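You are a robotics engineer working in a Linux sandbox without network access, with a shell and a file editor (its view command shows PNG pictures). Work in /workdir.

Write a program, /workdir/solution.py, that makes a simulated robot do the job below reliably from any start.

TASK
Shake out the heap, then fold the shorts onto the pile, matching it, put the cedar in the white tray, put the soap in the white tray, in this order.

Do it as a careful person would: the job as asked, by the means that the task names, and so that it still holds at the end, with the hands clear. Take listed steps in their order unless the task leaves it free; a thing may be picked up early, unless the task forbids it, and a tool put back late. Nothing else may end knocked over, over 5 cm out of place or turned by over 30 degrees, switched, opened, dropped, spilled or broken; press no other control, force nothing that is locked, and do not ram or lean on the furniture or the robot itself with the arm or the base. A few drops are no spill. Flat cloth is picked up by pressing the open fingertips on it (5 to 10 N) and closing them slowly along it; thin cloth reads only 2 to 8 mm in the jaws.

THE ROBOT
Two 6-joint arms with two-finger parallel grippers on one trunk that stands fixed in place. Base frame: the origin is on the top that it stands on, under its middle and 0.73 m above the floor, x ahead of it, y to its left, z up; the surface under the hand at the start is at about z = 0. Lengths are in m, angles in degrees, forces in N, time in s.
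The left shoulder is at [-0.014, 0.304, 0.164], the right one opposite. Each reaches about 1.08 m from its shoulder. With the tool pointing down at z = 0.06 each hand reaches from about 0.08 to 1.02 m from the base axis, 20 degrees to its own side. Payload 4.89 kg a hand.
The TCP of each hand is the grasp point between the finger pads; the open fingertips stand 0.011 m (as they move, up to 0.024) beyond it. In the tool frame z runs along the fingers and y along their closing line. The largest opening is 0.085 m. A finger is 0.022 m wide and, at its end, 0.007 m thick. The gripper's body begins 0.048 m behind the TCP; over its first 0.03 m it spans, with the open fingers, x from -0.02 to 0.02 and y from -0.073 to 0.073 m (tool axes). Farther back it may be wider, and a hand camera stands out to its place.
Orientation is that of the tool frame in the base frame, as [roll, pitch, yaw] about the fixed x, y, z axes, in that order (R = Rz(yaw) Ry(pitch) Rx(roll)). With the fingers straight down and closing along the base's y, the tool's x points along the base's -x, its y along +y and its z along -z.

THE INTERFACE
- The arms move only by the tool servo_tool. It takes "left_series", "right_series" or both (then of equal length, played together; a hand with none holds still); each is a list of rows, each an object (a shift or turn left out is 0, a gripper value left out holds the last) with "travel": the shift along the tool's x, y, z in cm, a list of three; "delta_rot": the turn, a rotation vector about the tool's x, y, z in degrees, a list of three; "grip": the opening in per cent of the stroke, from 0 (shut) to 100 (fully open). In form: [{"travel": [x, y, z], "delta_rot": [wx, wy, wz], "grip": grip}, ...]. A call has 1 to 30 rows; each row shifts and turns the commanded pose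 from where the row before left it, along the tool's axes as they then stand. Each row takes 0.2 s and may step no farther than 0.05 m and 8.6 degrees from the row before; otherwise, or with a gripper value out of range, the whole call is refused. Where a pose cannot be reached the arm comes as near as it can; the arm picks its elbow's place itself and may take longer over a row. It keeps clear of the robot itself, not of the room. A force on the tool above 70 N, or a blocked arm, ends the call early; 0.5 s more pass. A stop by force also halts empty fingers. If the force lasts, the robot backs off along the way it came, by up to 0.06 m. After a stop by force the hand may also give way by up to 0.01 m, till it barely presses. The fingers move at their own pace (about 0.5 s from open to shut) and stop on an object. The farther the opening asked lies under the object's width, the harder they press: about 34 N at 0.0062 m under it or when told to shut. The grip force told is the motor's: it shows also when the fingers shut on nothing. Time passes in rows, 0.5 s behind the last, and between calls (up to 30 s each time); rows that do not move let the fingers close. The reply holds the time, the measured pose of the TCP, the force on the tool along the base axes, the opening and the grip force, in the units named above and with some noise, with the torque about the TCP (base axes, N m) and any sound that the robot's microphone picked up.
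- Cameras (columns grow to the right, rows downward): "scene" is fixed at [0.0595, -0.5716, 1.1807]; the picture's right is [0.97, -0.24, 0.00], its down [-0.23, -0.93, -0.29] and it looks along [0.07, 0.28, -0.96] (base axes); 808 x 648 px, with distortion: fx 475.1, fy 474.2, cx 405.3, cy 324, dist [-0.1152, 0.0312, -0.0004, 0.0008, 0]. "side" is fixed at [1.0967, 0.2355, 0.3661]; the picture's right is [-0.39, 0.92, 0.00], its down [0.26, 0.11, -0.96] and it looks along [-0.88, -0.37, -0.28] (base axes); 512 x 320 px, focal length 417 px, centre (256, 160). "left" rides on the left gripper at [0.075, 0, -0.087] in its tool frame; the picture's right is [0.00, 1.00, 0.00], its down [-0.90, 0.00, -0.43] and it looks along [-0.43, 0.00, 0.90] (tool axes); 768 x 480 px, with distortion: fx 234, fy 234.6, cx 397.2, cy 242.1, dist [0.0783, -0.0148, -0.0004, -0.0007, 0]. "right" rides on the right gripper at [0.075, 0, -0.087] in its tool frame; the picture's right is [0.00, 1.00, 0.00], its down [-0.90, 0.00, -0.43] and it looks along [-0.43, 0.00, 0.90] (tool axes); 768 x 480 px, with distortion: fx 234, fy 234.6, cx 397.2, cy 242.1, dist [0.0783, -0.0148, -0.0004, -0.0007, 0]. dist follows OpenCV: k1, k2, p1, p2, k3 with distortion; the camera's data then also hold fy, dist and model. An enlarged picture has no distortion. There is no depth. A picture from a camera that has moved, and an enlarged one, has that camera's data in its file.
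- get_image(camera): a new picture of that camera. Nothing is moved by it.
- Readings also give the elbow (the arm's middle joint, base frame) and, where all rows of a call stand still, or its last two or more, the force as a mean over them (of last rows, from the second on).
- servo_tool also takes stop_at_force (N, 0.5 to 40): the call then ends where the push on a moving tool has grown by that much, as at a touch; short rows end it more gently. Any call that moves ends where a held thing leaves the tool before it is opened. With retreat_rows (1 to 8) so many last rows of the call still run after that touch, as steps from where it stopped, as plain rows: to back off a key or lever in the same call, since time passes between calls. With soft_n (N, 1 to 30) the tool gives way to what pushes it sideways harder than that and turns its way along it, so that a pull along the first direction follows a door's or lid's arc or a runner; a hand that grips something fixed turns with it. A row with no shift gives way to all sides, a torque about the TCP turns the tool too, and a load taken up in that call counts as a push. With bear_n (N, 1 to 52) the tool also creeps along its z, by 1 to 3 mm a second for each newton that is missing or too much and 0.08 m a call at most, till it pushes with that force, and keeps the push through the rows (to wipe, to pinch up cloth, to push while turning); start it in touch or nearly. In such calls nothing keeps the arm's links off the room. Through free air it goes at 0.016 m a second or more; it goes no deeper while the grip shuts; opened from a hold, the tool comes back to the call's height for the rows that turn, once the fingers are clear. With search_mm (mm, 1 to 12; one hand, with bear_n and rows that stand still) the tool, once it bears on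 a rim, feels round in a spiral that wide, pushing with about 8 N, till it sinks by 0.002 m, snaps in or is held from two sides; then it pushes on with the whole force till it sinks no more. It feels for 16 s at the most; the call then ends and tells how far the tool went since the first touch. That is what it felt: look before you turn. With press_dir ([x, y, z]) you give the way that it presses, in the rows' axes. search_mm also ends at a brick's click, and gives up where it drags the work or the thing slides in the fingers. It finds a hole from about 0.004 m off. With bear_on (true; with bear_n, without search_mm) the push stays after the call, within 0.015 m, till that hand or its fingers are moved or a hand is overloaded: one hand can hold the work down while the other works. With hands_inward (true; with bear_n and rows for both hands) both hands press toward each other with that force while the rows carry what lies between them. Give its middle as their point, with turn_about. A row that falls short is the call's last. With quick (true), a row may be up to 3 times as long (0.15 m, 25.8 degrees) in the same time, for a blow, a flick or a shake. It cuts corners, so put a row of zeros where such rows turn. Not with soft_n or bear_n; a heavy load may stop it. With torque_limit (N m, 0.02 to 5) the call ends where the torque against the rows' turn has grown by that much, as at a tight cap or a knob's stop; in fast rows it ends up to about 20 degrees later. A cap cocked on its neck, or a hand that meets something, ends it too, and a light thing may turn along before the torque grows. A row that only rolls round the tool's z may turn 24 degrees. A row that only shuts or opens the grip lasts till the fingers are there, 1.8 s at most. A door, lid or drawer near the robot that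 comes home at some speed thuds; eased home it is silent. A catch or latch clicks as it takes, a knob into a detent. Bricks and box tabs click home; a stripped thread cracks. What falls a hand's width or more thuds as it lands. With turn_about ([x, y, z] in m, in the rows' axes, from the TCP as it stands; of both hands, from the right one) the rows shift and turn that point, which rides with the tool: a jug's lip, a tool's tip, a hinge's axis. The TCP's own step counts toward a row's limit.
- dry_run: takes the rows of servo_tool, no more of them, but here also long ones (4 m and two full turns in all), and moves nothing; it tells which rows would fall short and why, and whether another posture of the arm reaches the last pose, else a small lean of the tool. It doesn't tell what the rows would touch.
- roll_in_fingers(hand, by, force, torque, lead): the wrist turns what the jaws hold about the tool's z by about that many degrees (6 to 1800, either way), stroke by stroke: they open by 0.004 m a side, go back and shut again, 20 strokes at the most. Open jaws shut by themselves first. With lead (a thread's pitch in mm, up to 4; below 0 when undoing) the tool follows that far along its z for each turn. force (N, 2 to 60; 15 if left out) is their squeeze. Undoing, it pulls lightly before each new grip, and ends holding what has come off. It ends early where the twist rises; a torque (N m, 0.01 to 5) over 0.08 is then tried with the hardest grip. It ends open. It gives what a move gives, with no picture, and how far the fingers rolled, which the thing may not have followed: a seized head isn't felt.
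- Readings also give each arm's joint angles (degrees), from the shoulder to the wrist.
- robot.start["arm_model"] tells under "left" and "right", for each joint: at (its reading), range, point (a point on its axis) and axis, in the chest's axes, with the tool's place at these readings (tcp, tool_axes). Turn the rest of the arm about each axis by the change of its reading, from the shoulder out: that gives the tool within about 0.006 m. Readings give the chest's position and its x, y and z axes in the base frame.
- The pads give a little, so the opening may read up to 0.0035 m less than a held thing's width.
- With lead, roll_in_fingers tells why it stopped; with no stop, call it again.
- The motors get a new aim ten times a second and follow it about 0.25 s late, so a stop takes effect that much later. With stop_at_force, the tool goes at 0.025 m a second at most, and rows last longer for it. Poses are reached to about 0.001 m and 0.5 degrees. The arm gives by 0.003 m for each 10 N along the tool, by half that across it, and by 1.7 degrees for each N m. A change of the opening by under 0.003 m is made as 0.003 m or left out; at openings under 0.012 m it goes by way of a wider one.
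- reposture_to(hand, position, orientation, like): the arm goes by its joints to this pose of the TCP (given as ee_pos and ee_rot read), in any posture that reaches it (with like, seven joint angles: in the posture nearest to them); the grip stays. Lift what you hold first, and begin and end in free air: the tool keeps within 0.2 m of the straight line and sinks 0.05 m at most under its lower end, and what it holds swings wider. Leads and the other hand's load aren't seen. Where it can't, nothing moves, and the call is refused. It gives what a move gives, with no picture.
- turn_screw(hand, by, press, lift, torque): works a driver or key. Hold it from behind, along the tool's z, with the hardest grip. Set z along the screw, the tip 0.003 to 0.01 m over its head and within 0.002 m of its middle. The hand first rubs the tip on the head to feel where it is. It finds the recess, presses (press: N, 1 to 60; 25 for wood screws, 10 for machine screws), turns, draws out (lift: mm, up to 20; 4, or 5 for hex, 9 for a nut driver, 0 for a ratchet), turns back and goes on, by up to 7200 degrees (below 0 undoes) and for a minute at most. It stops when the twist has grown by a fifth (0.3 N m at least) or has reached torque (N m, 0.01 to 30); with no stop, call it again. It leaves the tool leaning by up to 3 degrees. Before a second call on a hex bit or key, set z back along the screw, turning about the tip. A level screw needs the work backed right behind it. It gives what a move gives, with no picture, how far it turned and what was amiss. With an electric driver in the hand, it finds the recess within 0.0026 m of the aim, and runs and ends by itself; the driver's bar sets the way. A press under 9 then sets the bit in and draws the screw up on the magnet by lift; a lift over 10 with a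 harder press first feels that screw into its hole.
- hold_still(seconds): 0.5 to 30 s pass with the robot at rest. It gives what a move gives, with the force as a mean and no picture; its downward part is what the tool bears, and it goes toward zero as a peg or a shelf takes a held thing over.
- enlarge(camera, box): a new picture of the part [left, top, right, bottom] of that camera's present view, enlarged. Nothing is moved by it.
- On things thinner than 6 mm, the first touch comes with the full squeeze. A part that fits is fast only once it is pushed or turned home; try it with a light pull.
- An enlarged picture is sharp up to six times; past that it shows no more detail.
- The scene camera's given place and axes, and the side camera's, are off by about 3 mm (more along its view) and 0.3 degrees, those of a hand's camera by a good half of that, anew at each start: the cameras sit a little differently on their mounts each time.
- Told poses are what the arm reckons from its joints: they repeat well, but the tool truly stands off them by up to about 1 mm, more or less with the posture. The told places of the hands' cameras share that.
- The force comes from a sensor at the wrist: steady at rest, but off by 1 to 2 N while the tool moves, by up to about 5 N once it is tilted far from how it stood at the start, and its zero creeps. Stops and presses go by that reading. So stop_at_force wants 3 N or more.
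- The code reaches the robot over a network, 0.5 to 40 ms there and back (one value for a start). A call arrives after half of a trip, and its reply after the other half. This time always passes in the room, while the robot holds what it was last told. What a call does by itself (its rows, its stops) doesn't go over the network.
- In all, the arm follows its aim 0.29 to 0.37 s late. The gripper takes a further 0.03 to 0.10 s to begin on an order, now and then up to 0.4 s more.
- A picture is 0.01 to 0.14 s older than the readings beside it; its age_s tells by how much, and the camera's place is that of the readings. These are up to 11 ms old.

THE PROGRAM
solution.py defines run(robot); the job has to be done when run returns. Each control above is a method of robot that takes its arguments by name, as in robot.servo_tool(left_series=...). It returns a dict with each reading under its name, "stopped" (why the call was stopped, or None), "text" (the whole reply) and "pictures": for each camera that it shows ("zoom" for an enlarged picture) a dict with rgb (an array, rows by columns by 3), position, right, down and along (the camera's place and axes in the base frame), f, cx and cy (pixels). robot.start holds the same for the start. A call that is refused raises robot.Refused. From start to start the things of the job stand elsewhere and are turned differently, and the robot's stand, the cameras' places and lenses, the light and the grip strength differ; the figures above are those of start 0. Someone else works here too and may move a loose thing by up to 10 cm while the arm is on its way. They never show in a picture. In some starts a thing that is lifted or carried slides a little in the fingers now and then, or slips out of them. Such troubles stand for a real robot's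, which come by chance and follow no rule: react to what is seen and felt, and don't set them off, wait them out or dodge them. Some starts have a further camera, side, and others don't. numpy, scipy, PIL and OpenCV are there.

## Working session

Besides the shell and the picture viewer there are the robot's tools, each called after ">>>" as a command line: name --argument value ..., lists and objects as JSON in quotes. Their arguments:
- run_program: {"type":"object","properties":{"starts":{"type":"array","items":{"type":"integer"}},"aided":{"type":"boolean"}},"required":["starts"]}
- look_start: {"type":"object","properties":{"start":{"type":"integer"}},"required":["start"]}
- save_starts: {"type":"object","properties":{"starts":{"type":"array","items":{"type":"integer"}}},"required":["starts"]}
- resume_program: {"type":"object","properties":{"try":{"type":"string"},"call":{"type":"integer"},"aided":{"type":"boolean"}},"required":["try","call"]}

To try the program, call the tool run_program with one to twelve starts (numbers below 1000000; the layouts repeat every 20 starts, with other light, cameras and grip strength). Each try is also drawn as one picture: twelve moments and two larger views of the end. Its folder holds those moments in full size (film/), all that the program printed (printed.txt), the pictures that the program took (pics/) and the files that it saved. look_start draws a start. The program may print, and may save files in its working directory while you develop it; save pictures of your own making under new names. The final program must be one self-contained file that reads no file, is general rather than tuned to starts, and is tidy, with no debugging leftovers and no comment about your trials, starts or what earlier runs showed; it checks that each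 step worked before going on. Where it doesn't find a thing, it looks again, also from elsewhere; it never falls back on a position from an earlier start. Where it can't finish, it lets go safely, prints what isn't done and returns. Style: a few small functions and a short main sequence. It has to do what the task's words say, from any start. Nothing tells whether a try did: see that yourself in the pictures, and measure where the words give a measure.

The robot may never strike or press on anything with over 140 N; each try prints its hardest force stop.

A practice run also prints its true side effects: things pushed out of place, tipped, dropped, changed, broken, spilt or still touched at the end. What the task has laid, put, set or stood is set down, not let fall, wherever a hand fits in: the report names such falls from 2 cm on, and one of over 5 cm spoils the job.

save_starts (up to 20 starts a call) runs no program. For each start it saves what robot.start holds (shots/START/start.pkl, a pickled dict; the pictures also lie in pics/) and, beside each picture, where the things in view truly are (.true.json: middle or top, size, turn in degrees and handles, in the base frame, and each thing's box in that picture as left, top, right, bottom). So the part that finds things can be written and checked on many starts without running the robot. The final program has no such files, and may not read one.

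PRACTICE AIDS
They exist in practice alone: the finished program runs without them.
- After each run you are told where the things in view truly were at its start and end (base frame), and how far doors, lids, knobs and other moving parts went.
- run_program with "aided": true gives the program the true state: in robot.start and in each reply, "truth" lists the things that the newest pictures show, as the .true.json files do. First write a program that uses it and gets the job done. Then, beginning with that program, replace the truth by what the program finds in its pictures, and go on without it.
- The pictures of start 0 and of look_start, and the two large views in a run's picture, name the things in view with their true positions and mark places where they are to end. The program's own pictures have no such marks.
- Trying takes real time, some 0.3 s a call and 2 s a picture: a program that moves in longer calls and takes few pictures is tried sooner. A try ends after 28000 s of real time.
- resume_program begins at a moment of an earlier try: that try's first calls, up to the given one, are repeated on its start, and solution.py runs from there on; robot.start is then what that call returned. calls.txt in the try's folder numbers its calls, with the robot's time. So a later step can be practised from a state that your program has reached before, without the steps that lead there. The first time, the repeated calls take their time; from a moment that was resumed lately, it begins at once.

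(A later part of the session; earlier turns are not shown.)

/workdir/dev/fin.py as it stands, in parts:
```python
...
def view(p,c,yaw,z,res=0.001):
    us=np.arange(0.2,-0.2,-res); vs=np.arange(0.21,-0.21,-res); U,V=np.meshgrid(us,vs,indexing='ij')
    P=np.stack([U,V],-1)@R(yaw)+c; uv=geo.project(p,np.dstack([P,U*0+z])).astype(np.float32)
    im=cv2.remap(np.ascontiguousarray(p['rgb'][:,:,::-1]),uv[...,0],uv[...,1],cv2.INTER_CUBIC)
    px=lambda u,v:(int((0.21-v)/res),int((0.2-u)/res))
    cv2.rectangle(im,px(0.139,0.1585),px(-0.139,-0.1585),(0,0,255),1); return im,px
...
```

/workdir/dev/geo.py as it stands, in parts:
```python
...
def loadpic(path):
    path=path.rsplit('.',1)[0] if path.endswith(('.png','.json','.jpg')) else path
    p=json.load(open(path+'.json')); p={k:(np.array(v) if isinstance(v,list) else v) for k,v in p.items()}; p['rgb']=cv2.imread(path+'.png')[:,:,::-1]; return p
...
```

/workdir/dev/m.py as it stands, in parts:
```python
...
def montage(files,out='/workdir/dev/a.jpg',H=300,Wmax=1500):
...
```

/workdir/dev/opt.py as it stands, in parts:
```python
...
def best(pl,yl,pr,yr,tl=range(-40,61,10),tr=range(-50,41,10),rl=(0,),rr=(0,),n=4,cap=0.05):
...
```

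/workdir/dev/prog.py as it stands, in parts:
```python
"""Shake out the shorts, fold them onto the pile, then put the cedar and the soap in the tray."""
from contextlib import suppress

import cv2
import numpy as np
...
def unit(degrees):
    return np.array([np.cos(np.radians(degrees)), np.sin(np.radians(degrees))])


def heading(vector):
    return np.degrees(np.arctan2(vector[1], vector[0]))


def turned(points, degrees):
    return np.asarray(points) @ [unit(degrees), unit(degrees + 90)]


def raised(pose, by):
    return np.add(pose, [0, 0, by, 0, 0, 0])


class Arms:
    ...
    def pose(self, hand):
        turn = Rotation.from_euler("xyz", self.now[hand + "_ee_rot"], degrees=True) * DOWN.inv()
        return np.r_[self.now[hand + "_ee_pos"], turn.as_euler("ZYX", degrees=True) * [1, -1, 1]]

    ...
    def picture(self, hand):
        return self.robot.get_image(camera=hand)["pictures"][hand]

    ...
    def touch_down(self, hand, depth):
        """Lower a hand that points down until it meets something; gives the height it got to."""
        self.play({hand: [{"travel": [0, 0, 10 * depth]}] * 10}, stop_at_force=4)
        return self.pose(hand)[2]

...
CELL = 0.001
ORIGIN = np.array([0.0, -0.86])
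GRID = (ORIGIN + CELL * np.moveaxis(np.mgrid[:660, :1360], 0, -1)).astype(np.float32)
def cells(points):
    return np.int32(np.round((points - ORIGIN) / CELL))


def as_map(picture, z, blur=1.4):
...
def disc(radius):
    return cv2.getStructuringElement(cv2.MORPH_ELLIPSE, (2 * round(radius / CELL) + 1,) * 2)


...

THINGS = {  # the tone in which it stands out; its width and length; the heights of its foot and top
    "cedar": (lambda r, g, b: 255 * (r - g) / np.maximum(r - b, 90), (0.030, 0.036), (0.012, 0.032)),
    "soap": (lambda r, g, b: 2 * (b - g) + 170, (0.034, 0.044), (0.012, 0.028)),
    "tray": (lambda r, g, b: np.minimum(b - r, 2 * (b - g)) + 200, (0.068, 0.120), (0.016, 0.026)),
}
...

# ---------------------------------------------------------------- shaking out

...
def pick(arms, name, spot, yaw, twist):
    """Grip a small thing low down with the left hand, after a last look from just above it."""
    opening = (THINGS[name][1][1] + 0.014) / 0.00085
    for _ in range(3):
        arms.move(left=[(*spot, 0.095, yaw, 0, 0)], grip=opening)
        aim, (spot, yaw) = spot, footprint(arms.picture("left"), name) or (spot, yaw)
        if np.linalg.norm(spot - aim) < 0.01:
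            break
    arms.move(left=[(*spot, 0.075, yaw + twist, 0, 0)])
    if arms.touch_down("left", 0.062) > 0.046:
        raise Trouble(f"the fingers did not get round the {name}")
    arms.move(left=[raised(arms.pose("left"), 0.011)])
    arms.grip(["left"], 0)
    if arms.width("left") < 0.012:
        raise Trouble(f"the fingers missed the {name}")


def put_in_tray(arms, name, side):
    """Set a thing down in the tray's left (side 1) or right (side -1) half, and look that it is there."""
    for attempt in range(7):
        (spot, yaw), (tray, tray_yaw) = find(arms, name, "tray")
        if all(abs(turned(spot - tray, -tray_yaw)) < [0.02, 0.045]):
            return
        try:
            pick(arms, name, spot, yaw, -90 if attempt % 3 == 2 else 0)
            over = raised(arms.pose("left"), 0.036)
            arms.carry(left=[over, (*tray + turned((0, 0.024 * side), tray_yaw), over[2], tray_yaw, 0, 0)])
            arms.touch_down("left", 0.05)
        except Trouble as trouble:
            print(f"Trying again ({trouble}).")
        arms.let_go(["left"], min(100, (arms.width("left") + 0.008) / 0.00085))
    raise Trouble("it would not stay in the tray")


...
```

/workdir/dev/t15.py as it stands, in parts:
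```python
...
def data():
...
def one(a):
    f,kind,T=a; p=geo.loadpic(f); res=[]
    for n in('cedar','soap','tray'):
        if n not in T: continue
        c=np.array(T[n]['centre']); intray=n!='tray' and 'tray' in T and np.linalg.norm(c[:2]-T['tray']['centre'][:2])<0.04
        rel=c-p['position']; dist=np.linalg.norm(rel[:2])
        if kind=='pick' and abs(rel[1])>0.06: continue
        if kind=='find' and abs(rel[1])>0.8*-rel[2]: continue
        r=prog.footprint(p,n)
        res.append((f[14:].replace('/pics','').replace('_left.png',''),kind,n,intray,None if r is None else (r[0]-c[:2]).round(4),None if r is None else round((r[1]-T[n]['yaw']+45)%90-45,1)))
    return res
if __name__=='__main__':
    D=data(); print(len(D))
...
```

View /workdir/dev/a.jpg

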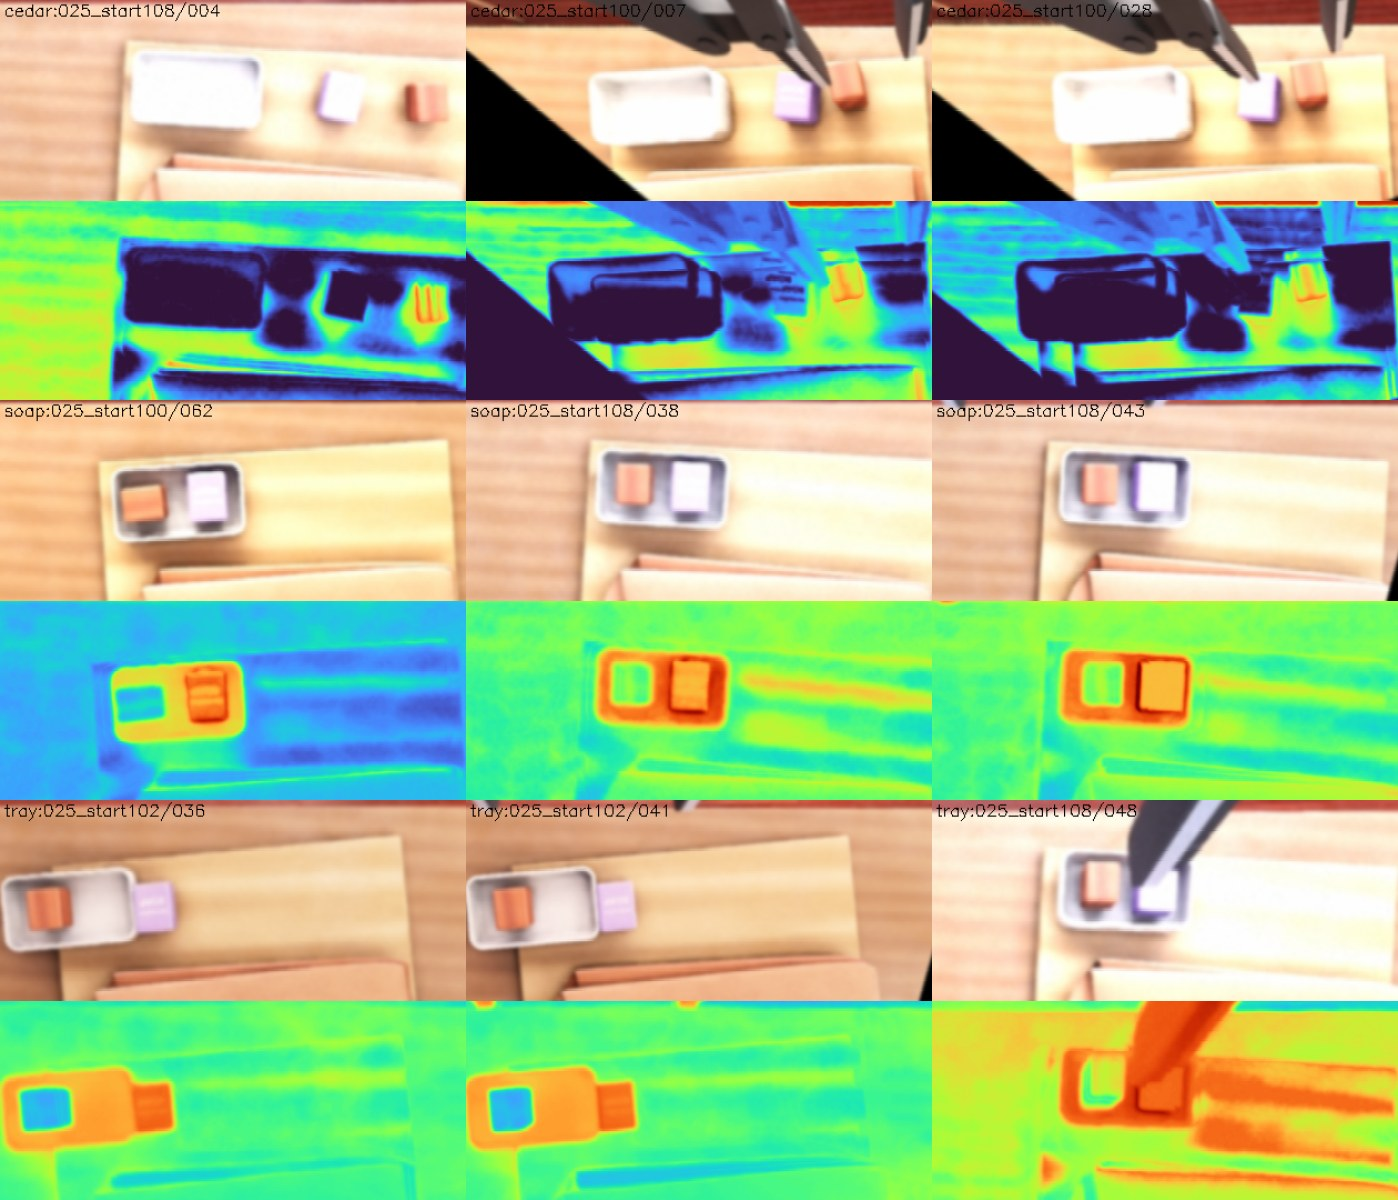

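```bash
cd /workdir/dev; cat > t16.py <<'E'
import prog,geo,glob,json,sys,os,numpy as np,pickle,cv2
from prog import *
from t15 import data
from multiprocessing import Pool
TONES={'cedar':[lambda r,g,b:255*(r-g)/np.maximum(r-b,90), lambda r,g,b:2*(r-g)+20, lambda r,g,b:r-2*g+255, lambda r,g,b: 315-g-2*np.maximum(b-g,0),lambda r,g,b: 2*np.minimum(r-g,r-b)+(255-g)/2],
 'soap':[lambda r,g,b:2*(b-g)+170, lambda r,g,b:b, lambda r,g,b:np.minimum(b,255+4*(b-g))],
 'tray':[lambda r,g,b:np.minimum(b-r,2*(b-g))+200, lambda r,g,b:np.minimum(b-r,3*(g-r)+20)+200,lambda r,g,b:np.minimum(b-r,-abs(3*(b-g)))+200]}
def fits_of(tone,size):
    fits=[]
    for level in range(60,255,2):
        mask=cv2.morphologyEx(np.uint8(tone>level),cv2.MORPH_OPEN,disc(0.001))
        for o in cv2.findContours(mask,cv2.RETR_LIST,cv2.CHAIN_APPROX_SIMPLE)[0]:
            (c,r),sides,angle=cv2.minAreaRect(o); x,y=ORIGIN+CELL*np.array([r,c])
            if x<0.57 and y<0.42 and np.allclose(np.sort(sides)*CELL,size,rtol=0.05,atol=0.008):
                fill=-cv2.contourArea(o,oriented=True)/np.prod(sides)
                if fill>0.5: fits.append([x,y,(45-angle)%90-45,fill])
    return np.reshape(fits,(-1,4))
def one(a):
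    f,kind,T=a; p=geo.loadpic(f); res=[]
    for n in TONES:
        if n not in T: continue
        c=np.array(T[n]['centre']); rel=c-p['position']
        vis=not(kind=='pick' and (abs(rel[1])>0.06 or n=='tray') or kind=='find' and abs(rel[1])>0.8*-rel[2])
        M=[cv2.split(as_map(p,z)) for z in ((0.012,0.032) if n=='cedar' else (0.012,0.028) if n=='soap' else (0.016,0.026))]
        res.append((f[14:].replace('/pics','').replace('_left.png',''),kind,n,vis,c[:2],T[n]['yaw'],[fits_of(np.min([t(*x) for x in M],0),dict(cedar=(0.03,0.036),soap=(0.034,0.044),tray=(0.068,0.12))[n]) for t in TONES[n]]))
    return res
if __name__=='__main__':
    with Pool(2) as P: R=sum(P.map(one,data()),[])
    pickle.dump(R,open('/tmp/fits.pkl','wb'))
E
time python3 t16.py; cat > t17.py <<'E'
import pickle,numpy as np,itertools
R=pickle.load(open('/tmp/fits.pkl','rb'))
def ev(n,ks,fill,need=4,show=False):
    miss=[];false=[];E=[];votes=[];fv=[]
    for name,kind,m,vis,c,yaw,F in R:
        if m!=n: continue
        f=np.concatenate([F[k] for k in ks]); f=f[f[:,3]>fill]
        same=max((f[np.linalg.norm(f[:,:2]-x[:2],axis=1)<0.008] for x in f),key=len,default=[])
        o=f[np.linalg.norm(f[:,:2]-c,axis=1)>0.015]; fv.append(max((np.sum(np.linalg.norm(o[:,:2]-x[:2],axis=1)<0.008) for x in o),default=0))
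        if len(same)<need:
            if vis: miss.append(name[4:])
            continue
        e=np.median(same[:,:2],0)-c
        if np.linalg.norm(e)>0.012: false.append((name[4:],len(same)))
        elif vis: E.append([*e*1000,(np.median(same[:,2])-yaw+45)%90-45]); votes.append(len(same))
    print(n,ks,fill,'miss',len(miss),miss[:6*show],'false',len(false),false[:6*show],'max',abs(np.array(E)).max(0).round(1),'votes',np.sort(votes)[:5],'wrong',np.sort(fv)[-4:])
if __name__=='__main__':
  for n,K in(('cedar',5),('soap',3),('tray',3)):
    for ks in [(k,) for k in range(K)]+[(0,k) for k in range(1,K)]:
        for fill in(0.6,0.78): ev(n,ks,fill)
E
python3 t17.py
```

```text
cedar (0,) 0.6 miss 2 [] false 1 [] max [ 5.4  5.  10.6] votes [ 5  6  6 10 11] wrong [ 6 10 14 17]
cedar (0,) 0.78 miss 7 [] false 0 [] max [5.3 5.  4. ] votes [ 8  9  9 10 10] wrong [ 3  6 10 15]
cedar (1,) 0.6 miss 2 [] false 1 [] max [5.  3.9 4. ] votes [ 5  5  7 13 14] wrong [ 6 10 12 12]
cedar (1,) 0.78 miss 6 [] false 0 [] max [5.  3.9 4. ] votes [ 9  9 10 10 10] wrong [3 6 7 9]
cedar (2,) 0.6 miss 16 [] false 23 [] max [ 9.8  7.9 24.7] votes [4 4 5 5 5] wrong [12 14 16 16]
cedar (2,) 0.78 miss 63 [] false 0 [] max [ 9.5  7.9 11. ] votes [4 5 5 6 6] wrong [0 0 1 3]
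cedar (3,) 0.6 miss 69 [] false 29 [] max [10.2  7.5 25.8] votes [4 4] wrong [13 13 14 14]
real	1m37.539s
user	2m41.158s
sys	0m10.021s
Traceback (most recent call last):
  File "/workdir/dev/t17.py", line 20, in <module>
    for fill in(0.6,0.78): ev(n,ks,fill)
                           ~~^^^^^^^^^^^
  File "/workdir/dev/t17.py", line 16, in ev
    print(n,ks,fill,'miss',len(miss),miss[:6*show],'false',len(false),false[:6*show],'max',abs(np.array(E)).max(0).round(1),'votes',np.sort(votes)[:5],'wrong',np.sort(fv)[-4:])
                                                                                           ~~~~~~~~~~~~~~~~~~~~^^^
ValueError: zero-size array to reduction operation maximum which has no identity
```

```bash
cd /workdir/dev; sed -i "s/abs(np.array(E)).max(0).round(1)/abs(np.array(E or [[0]])).max(0).round(1)/" t17.py; sed -i 's/lambda r,g,b:r-2\*g+255, lambda r,g,b: 315-g-2\*np.maximum(b-g,0)/lambda r,g,b:r-1.5*g+170, lambda r,g,b: 255*(r-g)\/np.maximum(r-b,50)/' t16.py; python3 t16.py; python3 t17.py
```

```text
cedar (0,) 0.6 miss 2 [] false 1 [] max [ 5.4  5.  10.6] votes [ 5  6  6 10 11] wrong [ 6 10 14 17]
cedar (0,) 0.78 miss 7 [] false 0 [] max [5.3 5.  4. ] votes [ 8  9  9 10 10] wrong [ 3  6 10 15]
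cedar (1,) 0.6 miss 2 [] false 1 [] max [5.  3.9 4. ] votes [ 5  5  7 13 14] wrong [ 6 10 12 12]
cedar (1,) 0.78 miss 6 [] false 0 [] max [5.  3.9 4. ] votes [ 9  9 10 10 10] wrong [3 6 7 9]
cedar (2,) 0.6 miss 10 [] false 6 [] max [10.   7.3 24.2] votes [4 4 4 5 6] wrong [ 7  7 12 12]
cedar (2,) 0.78 miss 27 [] false 0 [] max [10.  7.  6.] votes [4 4 5 5 6] wrong [0 0 0 0]
cedar (3,) 0.6 miss 3 [] false 1 [] max [ 5.7  5.2 10.6] votes [4 5 5 7 8] wrong [14 15 25 33]
cedar (3,) 0.78 miss 8 [] false 0 [] max [6.3 5.1 3.5] votes [ 5  6  9  9 10] wrong [ 7 14 17 25]
cedar (4,) 0.6 miss 3 [] false 4 [] max [10.9  5.9 24.6] votes [4 4 5 6 9] wrong [ 4  6 10 13]
cedar (4,) 0.78 miss 14 [] false 0 [] max [8.  5.5 3. ] votes [ 6  8  8 13 14] wrong [0 0 0 0]
cedar (0, 1) 0.6 miss 0 [] false 1 [] max [7.8 4.5 8.2] votes [ 4  4 10 11 17] wrong [13 22 24 29]
cedar (0, 1) 0.78 miss 5 [] false 0 [] max [5.  3.9 4. ] votes [ 6  9 17 19 20] wrong [ 6 13 17 24]
cedar (0, 2) 0.6 miss 1 [] false 2 [] max [ 5.7  6.1 10.6] votes [ 5  6  6 10 11] wrong [12 14 17 22]
cedar (0, 2) 0.78 miss 7 [] false 0 [] max [5.7 5.8 3. ] votes [ 8  9  9 10 10] wrong [ 3  6 10 15]
cedar (0, 3) 0.6 miss 0 [] false 1 [] max [ 7.5  5.  10.6] votes [ 5  9 10 11 20] wrong [20 21 39 52]
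cedar (0, 3) 0.78 miss 5 [] false 0 [] max [5.5 5.  3. ] votes [14 14 14 16 18] wrong [10 20 27 40]
cedar (0, 4) 0.6 miss 1 [] false 2 [] max [6.  5.5 8.4] votes [ 5  6 12 12 16] wrong [13 14 17 20]
cedar (0, 4) 0.78 miss 7 [] false 0 [] max [5.2 5.1 3. ] votes [ 8  9 10 10 12] wrong [ 3  6 10 15]
soap (0,) 0.6 miss 6 [] false 0 [] max [5.3 4.2 4. ] votes [ 4  8 10 10 14] wrong [7 7 9 9]
soap (0,) 0.78 miss 7 [] false 0 [] max [5.3 4.5 4. ] votes [ 4  6  7 14 14] wrong [3 4 4 4]
soap (1,) 0.6 miss 1 [] false 4 [] max [5.4 4.9 4. ] votes [ 6  7 10 11 16] wrong [19 19 21 26]
soap (1,) 0.78 miss 2 [] false 0 [] max [5.4 4.9 4. ] votes [ 6  7  7  8 10] wrong [15 15 15 24]
soap (2,) 0.6 miss 1 [] false 0 [] max [5.4 4.9 4. ] votes [ 6 10 10 12 16] wrong [17 19 19 19]
soap (2,) 0.78 miss 1 [] false 0 [] max [5.1 4.9 4. ] votes [ 6  9 10 12 16] wrong [15 15 15 16]
soap (0, 1) 0.6 miss 0 [] false 1 [] max [5.1 4.5 4. ] votes [ 6 10 11 14 16] wrong [21 21 22 27]
soap (0, 1) 0.78 miss 1 [] false 0 [] max [5.1 4.6 4. ] votes [ 5  9 10 10 16] wrong [16 17 19 24]
soap (0, 2) 0.6 miss 1 [] false 0 [] max [5.  4.5 4. ] votes [10 12 14 14 16] wrong [20 20 21 22]
soap (0, 2) 0.78 miss 1 [] false 0 [] max [5.  4.6 4. ] votes [ 9 10 12 13 16] wrong [16 16 17 19]
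tray (0,) 0.6 miss 4 [] false 0 [] max [5.4 4.7 0.9] votes [19 20 20 20 20] wrong [0 0 1 1]
tray (0,) 0.78 miss 4 [] false 0 [] max [5.4 4.7 0.9] votes [ 4 10 11 12 15] wrong [0 0 0 0]
tray (1,) 0.6 miss 3 [] false 0 [] max [8.9 4.6 0.9] votes [ 6  9 11 12 13] wrong [1 1 2 2]
tray (1,) 0.78 miss 8 [] false 0 [] max [5.2 4.7 0.9] votes [ 6 11 13 13 14] wrong [0 0 0 0]
tray (2,) 0.6 miss 3 [] false 0 [] max [9.  4.8 1.6] votes [ 4  7  9 11 11] wrong [0 0 0 0]
tray (2,) 0.78 miss 4 [] false 0 [] max [5.7 4.8 1.6] votes [ 4  9 10 11 11] wrong [0 0 0 0]
tray (0, 1) 0.6 miss 1 [] false 0 [] max [8.9 4.7 0.8] votes [ 9 13 18 19 23] wrong [1 1 2 2]
tray (0, 1) 0.78 miss 2 [] false 0 [] max [5.2 4.7 0.8] votes [ 4 10 11 13 14] wrong [0 0 0 0]
tray (0, 2) 0.6 miss 1 [] false 0 [] max [9.  4.8 1.1] votes [ 7 11 13 19 24] wrong [0 0 1 1]
tray (0, 2) 0.78 miss 2 [] false 0 [] max [5.7 4.8 1.2] votes [10 10 11 13 15] wrong [0 0 0 0]
```

```bash
cd /workdir/dev; python3 - <<'E'
from t17 import *
np.set_printoptions(suppress=True,precision=3)
for n,ks in(('cedar',(0,1)),('soap',(0,2))):
    ev(n,ks,0.6,show=True)
    for name,kind,m,vis,c,yaw,F in R:
        if m!=n: continue
        f=np.concatenate([F[k] for k in ks]); f=f[f[:,3]>0.6]; d=np.linalg.norm(f[:,:2]-c,axis=1); o=f[d>0.015]
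        w=max((o[np.linalg.norm(o[:,:2]-x[:2],axis=1)<0.008] for x in o),key=len,default=[])
        if len(w)>=8 or (vis and (d<0.01).sum()<14): print('  ',name,kind,vis,c,'true',(d<0.01).sum(),np.median(f[d<0.01,3]).round(2) if (d<0.01).any() else '','wrong',len(w),np.median(w,0) if len(w) else '')
E
```

```text
cedar (0, 1) 0.6 miss 0 [] false 1 [('start100/028', 22)] max [7.8 4.5 8.2] votes [ 4  4 10 11 17] wrong [13 22 24 29]
   024_start18/150 find True [0.497 0.245] true 117 0.9 wrong 24 [ 0.489  0.194 -6.582  0.819]
   025_start100/004 find True [ 0.481 -0.028] true 10 0.7 wrong 0 
   025_start100/007 pick True [0.488 0.001] true 3 0.61 wrong 0 
   025_start100/028 pick True [0.488 0.002] true 0  wrong 22 [0.416 0.224 0.    0.725]
   025_start104/036 find True [0.468 0.22 ] true 117 0.92 wrong 9 [0.471 0.165 6.71  0.904]
   025_start106/036 find True [0.465 0.308] true 83 0.9 wrong 13 [0.465 0.258 4.764 0.859]
   025_start108/004 find True [ 0.467 -0.05 ] true 4 0.62 wrong 1 [ 0.291  0.072 23.962  0.646]
   025_start108/048 find True [0.483 0.189] true 11 0.79 wrong 3 [ 0.439 -0.189 -3.814  0.674]
   025_start110/036 find True [0.483 0.267] true 114 0.92 wrong 8 [ 0.48   0.218 -2.254  0.674]
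   025_start111/036 find True [0.489 0.249] true 125 0.91 wrong 29 [ 0.483  0.192 -2.291  0.911]
soap (0, 2) 0.6 miss 1 ['start108/048'] false 0 [] max [5.  4.5 4. ] votes [10 12 14 14 16] wrong [20 20 21 22]
   023_start13/160 pick True [0.47  0.082] true 90 0.92 wrong 17 [0.467 0.19  0.    0.814]
   023_start19/124 find True [0.478 0.126] true 155 0.95 wrong 9 [0.448 0.233 8.13  0.733]
   023_start19/127 pick True [0.478 0.126] true 117 0.95 wrong 22 [0.451 0.229 8.13  0.759]
   024_start13/145 pick False [0.47  0.082] true 121 0.92 wrong 9 [ 0.524  0.096 26.565  0.615]
   024_start13/160 pick True [0.47  0.082] true 90 0.92 wrong 18 [0.467 0.19  0.    0.812]
   024_start16/202 pick True [0.469 0.068] true 121 0.92 wrong 10 [ 0.468  0.176 -3.366  0.793]
   024_start18/134 find True [0.474 0.088] true 130 0.92 wrong 10 [ 0.477  0.192 -8.796  0.688]
   024_start18/136 find True [0.474 0.088] true 144 0.92 wrong 8 [ 0.478  0.192 -7.862  0.695]
   024_start18/139 pick True [0.474 0.088] true 107 0.92 wrong 21 [ 0.478  0.19  -9.462  0.843]
   024_start19/162 pick True [0.478 0.126] true 103 0.95 wrong 20 [0.451 0.228 7.278 0.758]
   025_start100/046 find True [0.476 0.052] true 142 0.92 wrong 10 [0.453 0.154 3.576 0.641]
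   025_start100/050 pick True [0.476 0.052] true 99 0.93 wrong 20 [0.457 0.15  0.    0.811]
   025_start100/062 find True [0.472 0.155] true 12 0.89 wrong 0 
   025_start101/024 pick True [0.469 0.07 ] true 72 0.92 wrong 19 [ 0.469  0.174 -8.13   0.815]
   025_start102/024 pick True [0.48  0.093] true 100 0.92 wrong 10 [0.457 0.196 4.867 0.704]
   025_start102/046 find True [0.465 0.202] true 26 0.89 wrong 8 [0.451 0.261 6.277 0.725]
   025_start103/024 pick True [0.472 0.053] true 78 0.93 wrong 9 [ 0.469  0.158 -3.576  0.731]
   025_start104/024 pick True [0.481 0.061] true 112 0.92 wrong 8 [0.459 0.162 4.97  0.688]
   025_start105/004 find True [0.483 0.102] true 137 0.92 wrong 8 [ 0.485  0.03  17.769  0.742]
   025_start105/019 find True [0.483 0.102] true 143 0.92 wrong 8 [0.458 0.209 6.009 0.648]
   025_start105/021 find True [0.483 0.102] true 148 0.92 wrong 8 [0.459 0.208 6.009 0.682]
   025_start105/024 pick True [0.483 0.102] true 103 0.93 wrong 15 [0.46  0.204 7.125 0.757]
   025_start106/004 find True [0.479 0.146] true 133 0.92 wrong 8 [ 0.475  0.07  11.2    0.751]
   025_start106/024 pick True [0.479 0.146] true 90 0.92 wrong 11 [0.455 0.25  3.576 0.776]
   025_start107/024 pick True [0.484 0.098] true 97 0.96 wrong 14 [0.459 0.2   8.746 0.756]
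   025_start108/043 find True [0.48  0.138] true 10 0.91 wrong 3 [0.444 0.074 0.    0.734]
   025_start108/048 find True [0.48  0.138] true 2 0.72 wrong 0 
   025_start109/004 find True [0.472 0.121] true 117 0.91 wrong 13 [  0.388  -0.309 -36.87    0.695]
   025_start109/019 find True [0.472 0.121] true 123 0.92 wrong 12 [  0.388  -0.309 -35.538   0.668]
   025_start109/021 find True [0.472 0.121] true 107 0.92 wrong 13 [  0.388  -0.308 -45.      0.683]
   025_start109/024 pick True [0.472 0.121] true 69 0.91 wrong 14 [ 0.47   0.222 -7.125  0.812]
   025_start109/036 find True [0.486 0.223] true 30 0.88 wrong 12 [  0.388  -0.308 -36.87    0.681]
   025_start110/021 find True [0.471 0.105] true 155 0.92 wrong 8 [0.465 0.214 9.683 0.734]
   025_start110/024 pick True [0.471 0.105] true 120 0.92 wrong 15 [ 0.469  0.211 -3.814  0.789]
   025_start111/005 find True [0.472 0.091] true 159 0.92 wrong 9 [0.467 0.019 0.    0.761]
   025_start111/007 pick False [0.472 0.091] true 151 0.92 wrong 14 [0.464 0.017 4.867 0.689]
   025_start111/020 find True [0.472 0.091] true 159 0.92 wrong 9 [ 0.471  0.199 -3.576  0.742]
   025_start111/022 find True [0.472 0.091] true 156 0.92 wrong 10 [ 0.465  0.199 13.714  0.638]
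   025_start111/024 pick True [0.472 0.091] true 126 0.92 wrong 17 [ 0.47   0.192 -4.399  0.734]
```

```bash
cd /workdir/dev; python3 - <<'E'
import prog,geo,numpy as np,cv2,m
ims=[]
for f,c in(('025_start108/004',(0.467,-0.05)),('025_start100/004',(0.481,-0.028)),('025_start100/028',(0.488,0.002)),('025_start100/007',(0.488,0.002)),('025_start102/007',(0.488,0.013))):
    p=geo.loadpic('/workdir/runs/%s/pics/%s_left.png'%tuple(f.split('/')))
    i,j=prog.cells(np.array(c)); cut=lambda x:np.ascontiguousarray(x[i-45:i+45,j-45:j+45][::-1,::-1])
    M=[cut(prog.as_map(p,z)) for z in(0.012,0.032)]
    row=[np.uint8(x.clip(0,255))[:,:,::-1] for x in M]
    for t in(lambda r,g,b:255*(r-g)/np.maximum(r-b,90),lambda r,g,b:2*(r-g)+20,lambda r,g,b:2*(255-g),lambda r,g,b:(r-g)*3+(b-g)*1.5+40,lambda r,g,b:r-2*g+b+130):
        row.append(cv2.applyColorMap(np.uint8(np.min([t(*cv2.split(x)) for x in M],0).clip(0,255)),cv2.COLORMAP_TURBO))
    ims.append(np.hstack(row))
m.montage(ims,H=200)
E
```

```text
(no output)
```

View /workdir/dev/a.jpg

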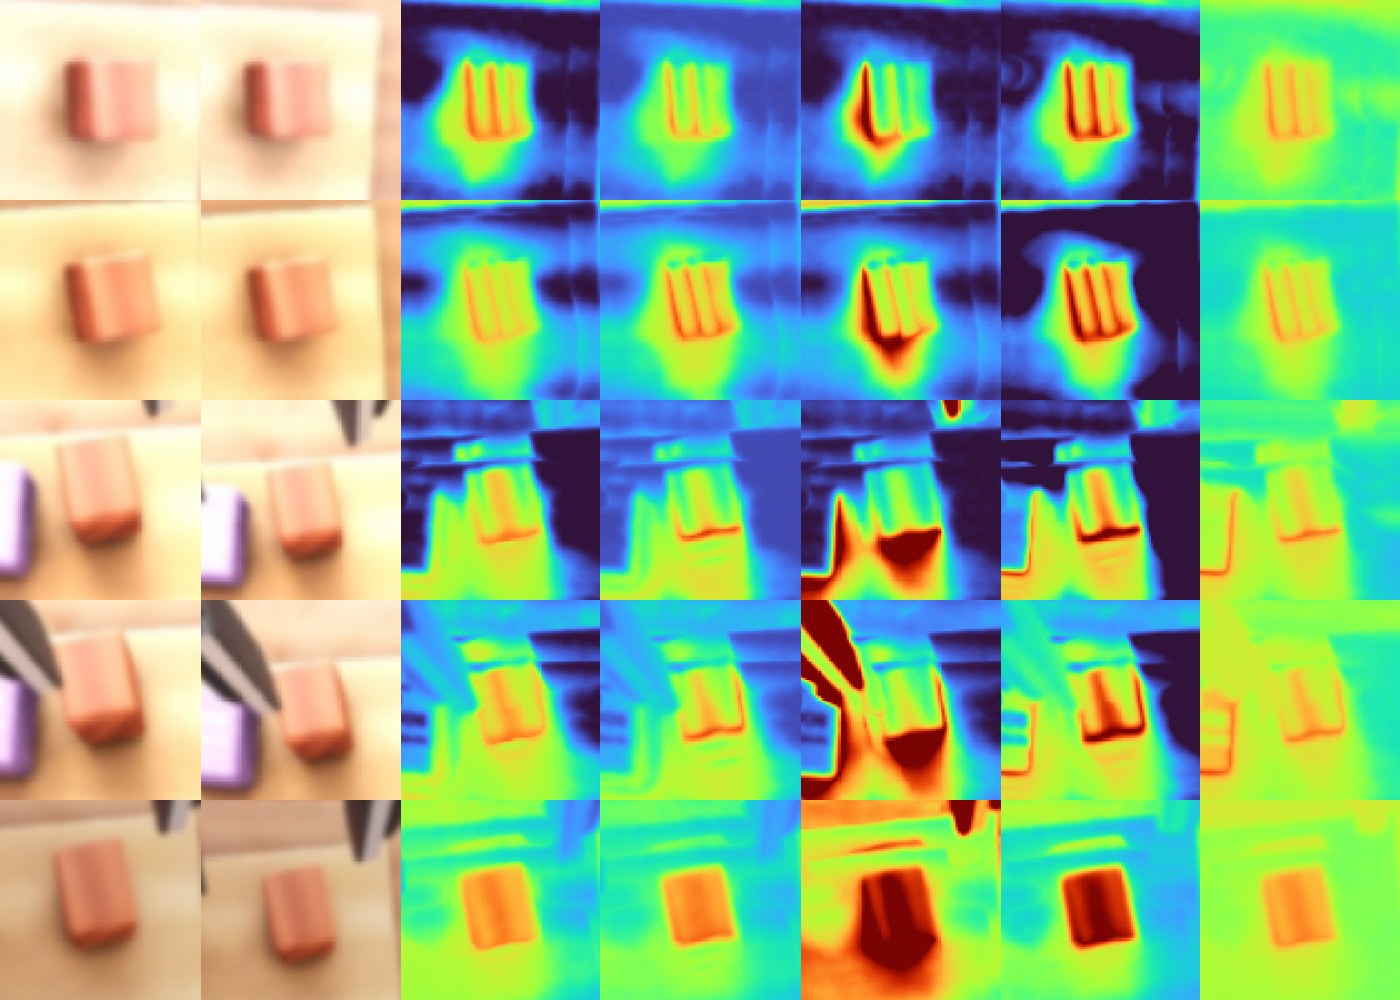

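```bash
cd /workdir/dev; cat > t18.py <<'E'
import prog,geo,glob,json,sys,os,numpy as np,pickle,cv2
from prog import *
from t15 import data
from multiprocessing import Pool
TH={'cedar':((3,-4,1),(0.036,0.030),0.032),'soap':((-1,-2,3),(0.044,0.034),0.028),'tray':((-1,0,1),(0.068,0.120),0.026)}
def scores(p,n,z):
    mix,size,_=TH[n]
    image=as_map(p,z,1.0)[220:640,560:1340]; sl=np.gradient(image,axis=(0,1)); tone=image@np.float32(mix)/np.abs(mix).sum()*2
    H,W=280,640; best=None
    for yaw in range(-90,90,6):
        o=turned(np.array([(-1,-1),(1,-1),(1,1),(-1,1)])*size/2,yaw); sides=[]; con=[]
        for a,b in zip(o,np.roll(o,1,axis=0)):
            nrm=np.float32(unit(heading(a+b))); sh=np.sqrt(cv2.transform(abs(nrm[0]*sl[0]+nrm[1]*sl[1]),np.ones((1,3))))
            pts=np.linspace(a,b,9)[1:-1]
            at=lambda A,P:np.mean([A[r:r+H,c:c+W] for r,c in np.int32(np.round(P/CELL))+70],0)
            sides.append(at(sh,pts)); con.append(at(tone,pts-0.004*nrm)-at(tone,pts+0.008*nrm))
        e=np.prod(sides,0)**0.25; c=np.maximum(np.mean(con,0),0)
        s=e**2*np.sqrt(c)
        if best is None: best,Y,E,C=s,s*0+yaw,e,c
        else: m=s>best; best[m]=s[m]; Y[m]=yaw; E[m]=e[m]; C[m]=c[m]
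    return best,Y,E,C,GRID[290:290+H,630:630+W]
def one(a):
    f,kind,T=a; p=geo.loadpic(f); res=[]
    for n in TH:
        if n not in T: continue
        c=np.array(T[n]['centre']); rel=c-p['position']
        vis=not(kind=='pick' and (abs(rel[1])>0.06 or n=='tray') or kind=='find' and abs(rel[1])>0.8*-rel[2])
        if not vis: continue
        s,Y,E,C,G=scores(p,n,TH[n][2]+0.002*(n!='tray')); near=np.linalg.norm(G-c[:2],axis=-1)<0.015
        i=np.unravel_index((s*near).argmax(),s.shape); j=np.unravel_index((s*~near).argmax(),s.shape)
        res.append((f[18:].replace('/pics','').replace('_left.png',''),kind,n,G[i]-c[:2],(Y[i]-T[n]['yaw']+45)%90-45,s[i],s[j],G[j],(E[i],C[i],E[j],C[j])))
    return res
if __name__=='__main__':
    np.set_printoptions(suppress=True,precision=3,linewidth=200)
    D=[d for k,d in enumerate(data()) if k%3==0 or any(x in d[0] for x in('start100','start108','start102'))]
    with Pool(2) as P: R=sum(P.map(one,D),[])
    for n in TH:
        S=[r for r in R if r[2]==n]; E=np.array([[*r[3],r[4]] for r in S])
        print(n,len(S),'mean',E.mean(0),'max',abs(E).max(0),'true',np.sort([r[5] for r in S])[:6],'wrong',np.sort([r[6] for r in S])[-4:])
        for r in sorted(S,key=lambda r:r[5]/r[6])[:6]: print('   ',r[0],r[1],r[3],'%.1f %.1f'%r[5:7],r[7],np.array(r[8]))
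E
time python3 t18.py
```

```text
multiprocessing.pool.RemoteTraceback: 
"""
Traceback (most recent call last):
  File "/workdir/dev/t18.py", line 29, in one
    s,Y,E,C,G=scores(p,n,TH[n][2]+0.002*(n!='tray')); near=np.linalg.norm(G-c[:2],axis=-1)<0.015
              ~~~~~~^^^^^^^^^^^^^^^^^^^^^^^^^^^^^^^^
  File "/workdir/dev/t18.py", line 16, in scores
    sides.append(at(sh,pts)); con.append(at(tone,pts-0.004*nrm)-at(tone,pts+0.008*nrm))
                                                                ~~^^^^^^^^^^^^^^^^^^^^
  File "/workdir/dev/t18.py", line 15, in <lambda>
    at=lambda A,P:np.mean([A[r:r+H,c:c+W] for r,c in np.int32(np.round(P/CELL))+70],0)
                  ~~~~~~~^^^^^^^^^^^^^^^^^^^^^^^^^^^^^^^^^^^^^^^^^^^^^^^^^^^^^^^^^^^^^
ValueError: setting an array element with a sequence. The requested array has an inhomogeneous shape after 1 dimensions. The detected shape was (7,) + inhomogeneous part.
"""

The above exception was the direct cause of the following exception:

Traceback (most recent call last):
  File "/workdir/dev/t18.py", line 36, in <module>
    with Pool(2) as P: R=sum(P.map(one,D),[])
                             ~~~~~^^^^^^^
ValueError: setting an array element with a sequence. The requested array has an inhomogeneous shape after 1 dimensions. The detected shape was (7,) + inhomogeneous part.

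real	0m7.988s
user	0m12.162s
sys	0m0.517s
```

```bash
cd /workdir/dev; sed -i 's/\[220:640,560:1340\]/[210:650,550:1350]/; s/))+70\]/))+80]/' t18.py; time python3 t18.py 2>&1 | tail -30
```

```text
cedar 50 mean [-0.001 -0.     0.36 ] max [0.006 0.007 4.   ] true [ 82.384  94.61  103.569 109.459 111.534 116.138] wrong [141.214 158.615 161.676 197.85 ]
    start13/143 find [0.003 0.002] 109.5 161.7 [0.43 0.25] [ 4.483 29.675  5.959 20.728]
    start100/028 pick [-0.004 -0.003] 126.6 158.6 [0.508 0.067] [ 4.99  25.86   6.681 12.625]
    start108/007 find [0.    0.003] 138.3 141.2 [ 0.568 -0.12 ] [ 5.003 30.528  5.528 21.351]
    start19/109 find [-0. -0.] 103.6 98.1 [0.404 0.291] [ 4.292 31.611  5.11  14.106]
    start100/033 pick [-0.002 -0.001] 142.1 125.9 [0.412 0.18 ] [ 5.281 25.959  5.627 15.805]
    start13/142 find [0.003 0.002] 94.6 82.2 [0.426 0.221] [ 4.273 26.841  4.179 22.177]
soap 51 mean [ 0.    -0.001  0.333] max [ 0.013  0.008 15.   ] true [ 63.054 105.309 129.993 137.117 139.49  159.729] wrong [161.543 176.219 185.676 363.714]
    start108/026 pick [-0.002 -0.001] 63.1 127.1 [ 0.514 -0.035] [ 3.423 28.97   5.638 15.983]
    start108/045 find [ 0.01  -0.007] 105.3 124.2 [0.461 0.107] [ 4.247 34.076  4.712 31.31 ]
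    start108/048 find [-0.013  0.003] 137.1 141.8 [0.465 0.141] [ 5.605 19.053  5.713 18.864]
    start108/038 find [ 0.011 -0.008] 139.5 122.0 [ 0.346 -0.207] [ 5.443 22.17   5.645 14.653]
    start108/043 find [ 0.011 -0.006] 130.0 111.6 [0.49  0.205] [ 5.296 21.474  5.103 18.378]
    start108/004 find [ 0.002 -0.   ] 159.7 119.6 [ 0.343 -0.2  ] [ 5.09  38.002  5.577 14.78 ]
tray 41 mean [-0.    -0.002 -0.073] max [0.004 0.009 3.   ] true [187.768 210.603 230.145 239.083 245.805 286.868] wrong [195.578 213.108 219.412 241.351]
    start108/048 find [-0.002  0.003] 210.6 189.6 [0.477 0.179] [ 5.847 37.945  6.281 23.082]
    start108/043 find [0. 0.] 245.8 219.4 [0.48  0.179] [ 5.682 57.985  6.402 28.653]
    start100/062 find [-0.001 -0.003] 347.3 241.4 [0.496 0.158] [ 6.432 70.478  5.926 47.235]
    start100/048 find [ 0.    -0.003] 348.4 213.1 [0.497 0.156] [ 6.288 77.616  5.722 42.372]
    start108/038 find [0.    0.004] 286.9 142.4 [0.48 0.18] [ 6.136 58.043  5.264 26.416]
    start108/045 find [-0.002 -0.009] 304.9 150.1 [0.476 0.095] [ 6.09  67.58   5.471 25.168]
real	0m39.515s
user	1m10.843s
sys	0m1.740s
```

```bash
cd /workdir/dev; python3 - <<'E'
s=open('prog.py').read()
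def rep(a,b,n=1):
    global s
    assert s.count(a)>=1,a
    s=s.replace(a,b,n)
a=s.index('THINGS = {'); b=s.index('# ---------------------------------------------------------------- shaking')
s=s[:a]+'''THINGS = {  # its width and length; the heights of its foot and top; two tones in which it stands out
    "cedar": ((0.030, 0.036), (0.012, 0.032),
              lambda r, g, b: [255 * (r - g) / np.maximum(r - b, 90), 2 * (r - g) + 20]),
    "soap": ((0.034, 0.044), (0.012, 0.028),
             lambda r, g, b: [2 * (b - g) + 170, np.minimum(b, 255 + 4 * (b - g))]),
    "tray": ((0.068, 0.120), (0.016, 0.026),
             lambda r, g, b: np.minimum(b - r, [2 * (b - g), -3 * abs(b - g)]) + 200),
}


def footprint(picture, name, near=(0.47, 0.12), within=0.33):
    """The middle of a thing and the heading of its sides nearest to x, or None if it is not in view.

    Maps at its foot and its top overlap in its footprint, which keeps its size over many thresholds.
    """
    size, heights, tones_of = THINGS[name]
    tones = np.min([tones_of(*cv2.split(as_map(picture, z))) for z in heights], axis=0)
    fits = []
    for tone, level in product(tones, range(60, 255, 2)):
        mask = cv2.morphologyEx(np.uint8(tone > level), cv2.MORPH_OPEN, disc(0.001))
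        for outline in cv2.findContours(mask, cv2.RETR_LIST, cv2.CHAIN_APPROX_SIMPLE)[0]:
            (column, row), sides, angle = cv2.minAreaRect(outline)
            spot = ORIGIN + CELL * np.array([row, column])
            if (-cv2.contourArea(outline, oriented=True) > 0.6 * np.prod(sides)
                    and np.allclose(np.sort(sides) * CELL, size, rtol=0.05, atol=0.008)
                    and spot[0] < 0.57 and np.linalg.norm(spot - near) < within):
                fits.append([*spot, (45 - angle) % 90 - 45])
    fits = np.reshape(fits, (-1, 3))
    same = max((fits[np.linalg.norm(fits[:, :2] - fit[:2], axis=1) < 0.008] for fit in fits), key=len, default=[])
    if len(same) >= 7:
        return np.median(same[:, :2], axis=0), np.median(same[:, 2])


'''+s[b:]
rep('from contextlib import suppress\n','from contextlib import suppress\nfrom itertools import product\n')
rep('THINGS[name][1][1]','THINGS[name][0][1]')
rep('footprint(arms.picture("left"), name) or','footprint(arms.picture("left"), name, spot, 0.12) or')
rep('> 0.046:','> 0.038:')
rep('raised(arms.pose("left"), 0.036)','raised(arms.pose("left"), 0.048)')
rep('arms.touch_down("left", 0.05)','arms.touch_down("left", 0.06)')
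open('prog.py','w').write(s)
E
time python3 t15.py 2>&1 | cut -c1-300
```

```text
124
find cedar False 21 mean [-0.0012  0.0014 -0.365 ] max [0.0045 0.0037 3.    ] MISS ['025_start108/004'] FALSE []
find cedar True 58 mean [-0.0004  0.0004  0.1172] max [3.4e-03 3.9e-03 4.0e+00] MISS [] FALSE []
find soap False 60 mean [-2.000e-04  2.000e-04  2.383e-01] max [0.005  0.0032 2.1   ] MISS [] FALSE []
find soap True 22 mean [ 3.000e-04  4.000e-04 -3.857e-01] max [0.0043 0.0045 4.    ] MISS ['025_start108/048'] FALSE []
find tray False 81 mean [-0.0008 -0.0013  0.07  ] max [0.009  0.0048 1.1   ] MISS ['025_start108/048'] FALSE []
pick cedar False 21 mean [-2.100e-03 -2.000e-04 -3.053e-01] max [5.0e-03 2.1e-03 3.0e+00] MISS ['025_start100/007'] FALSE [('025_start100/028', array([-0.0719,  0.2215]))]
pick soap False 19 mean [ 1.000e-04 -3.000e-04  1.105e-01] max [0.005  0.0038 1.4   ] MISS [] FALSE []
real	0m38.553s
user	1m8.614s
sys	0m5.522s
```

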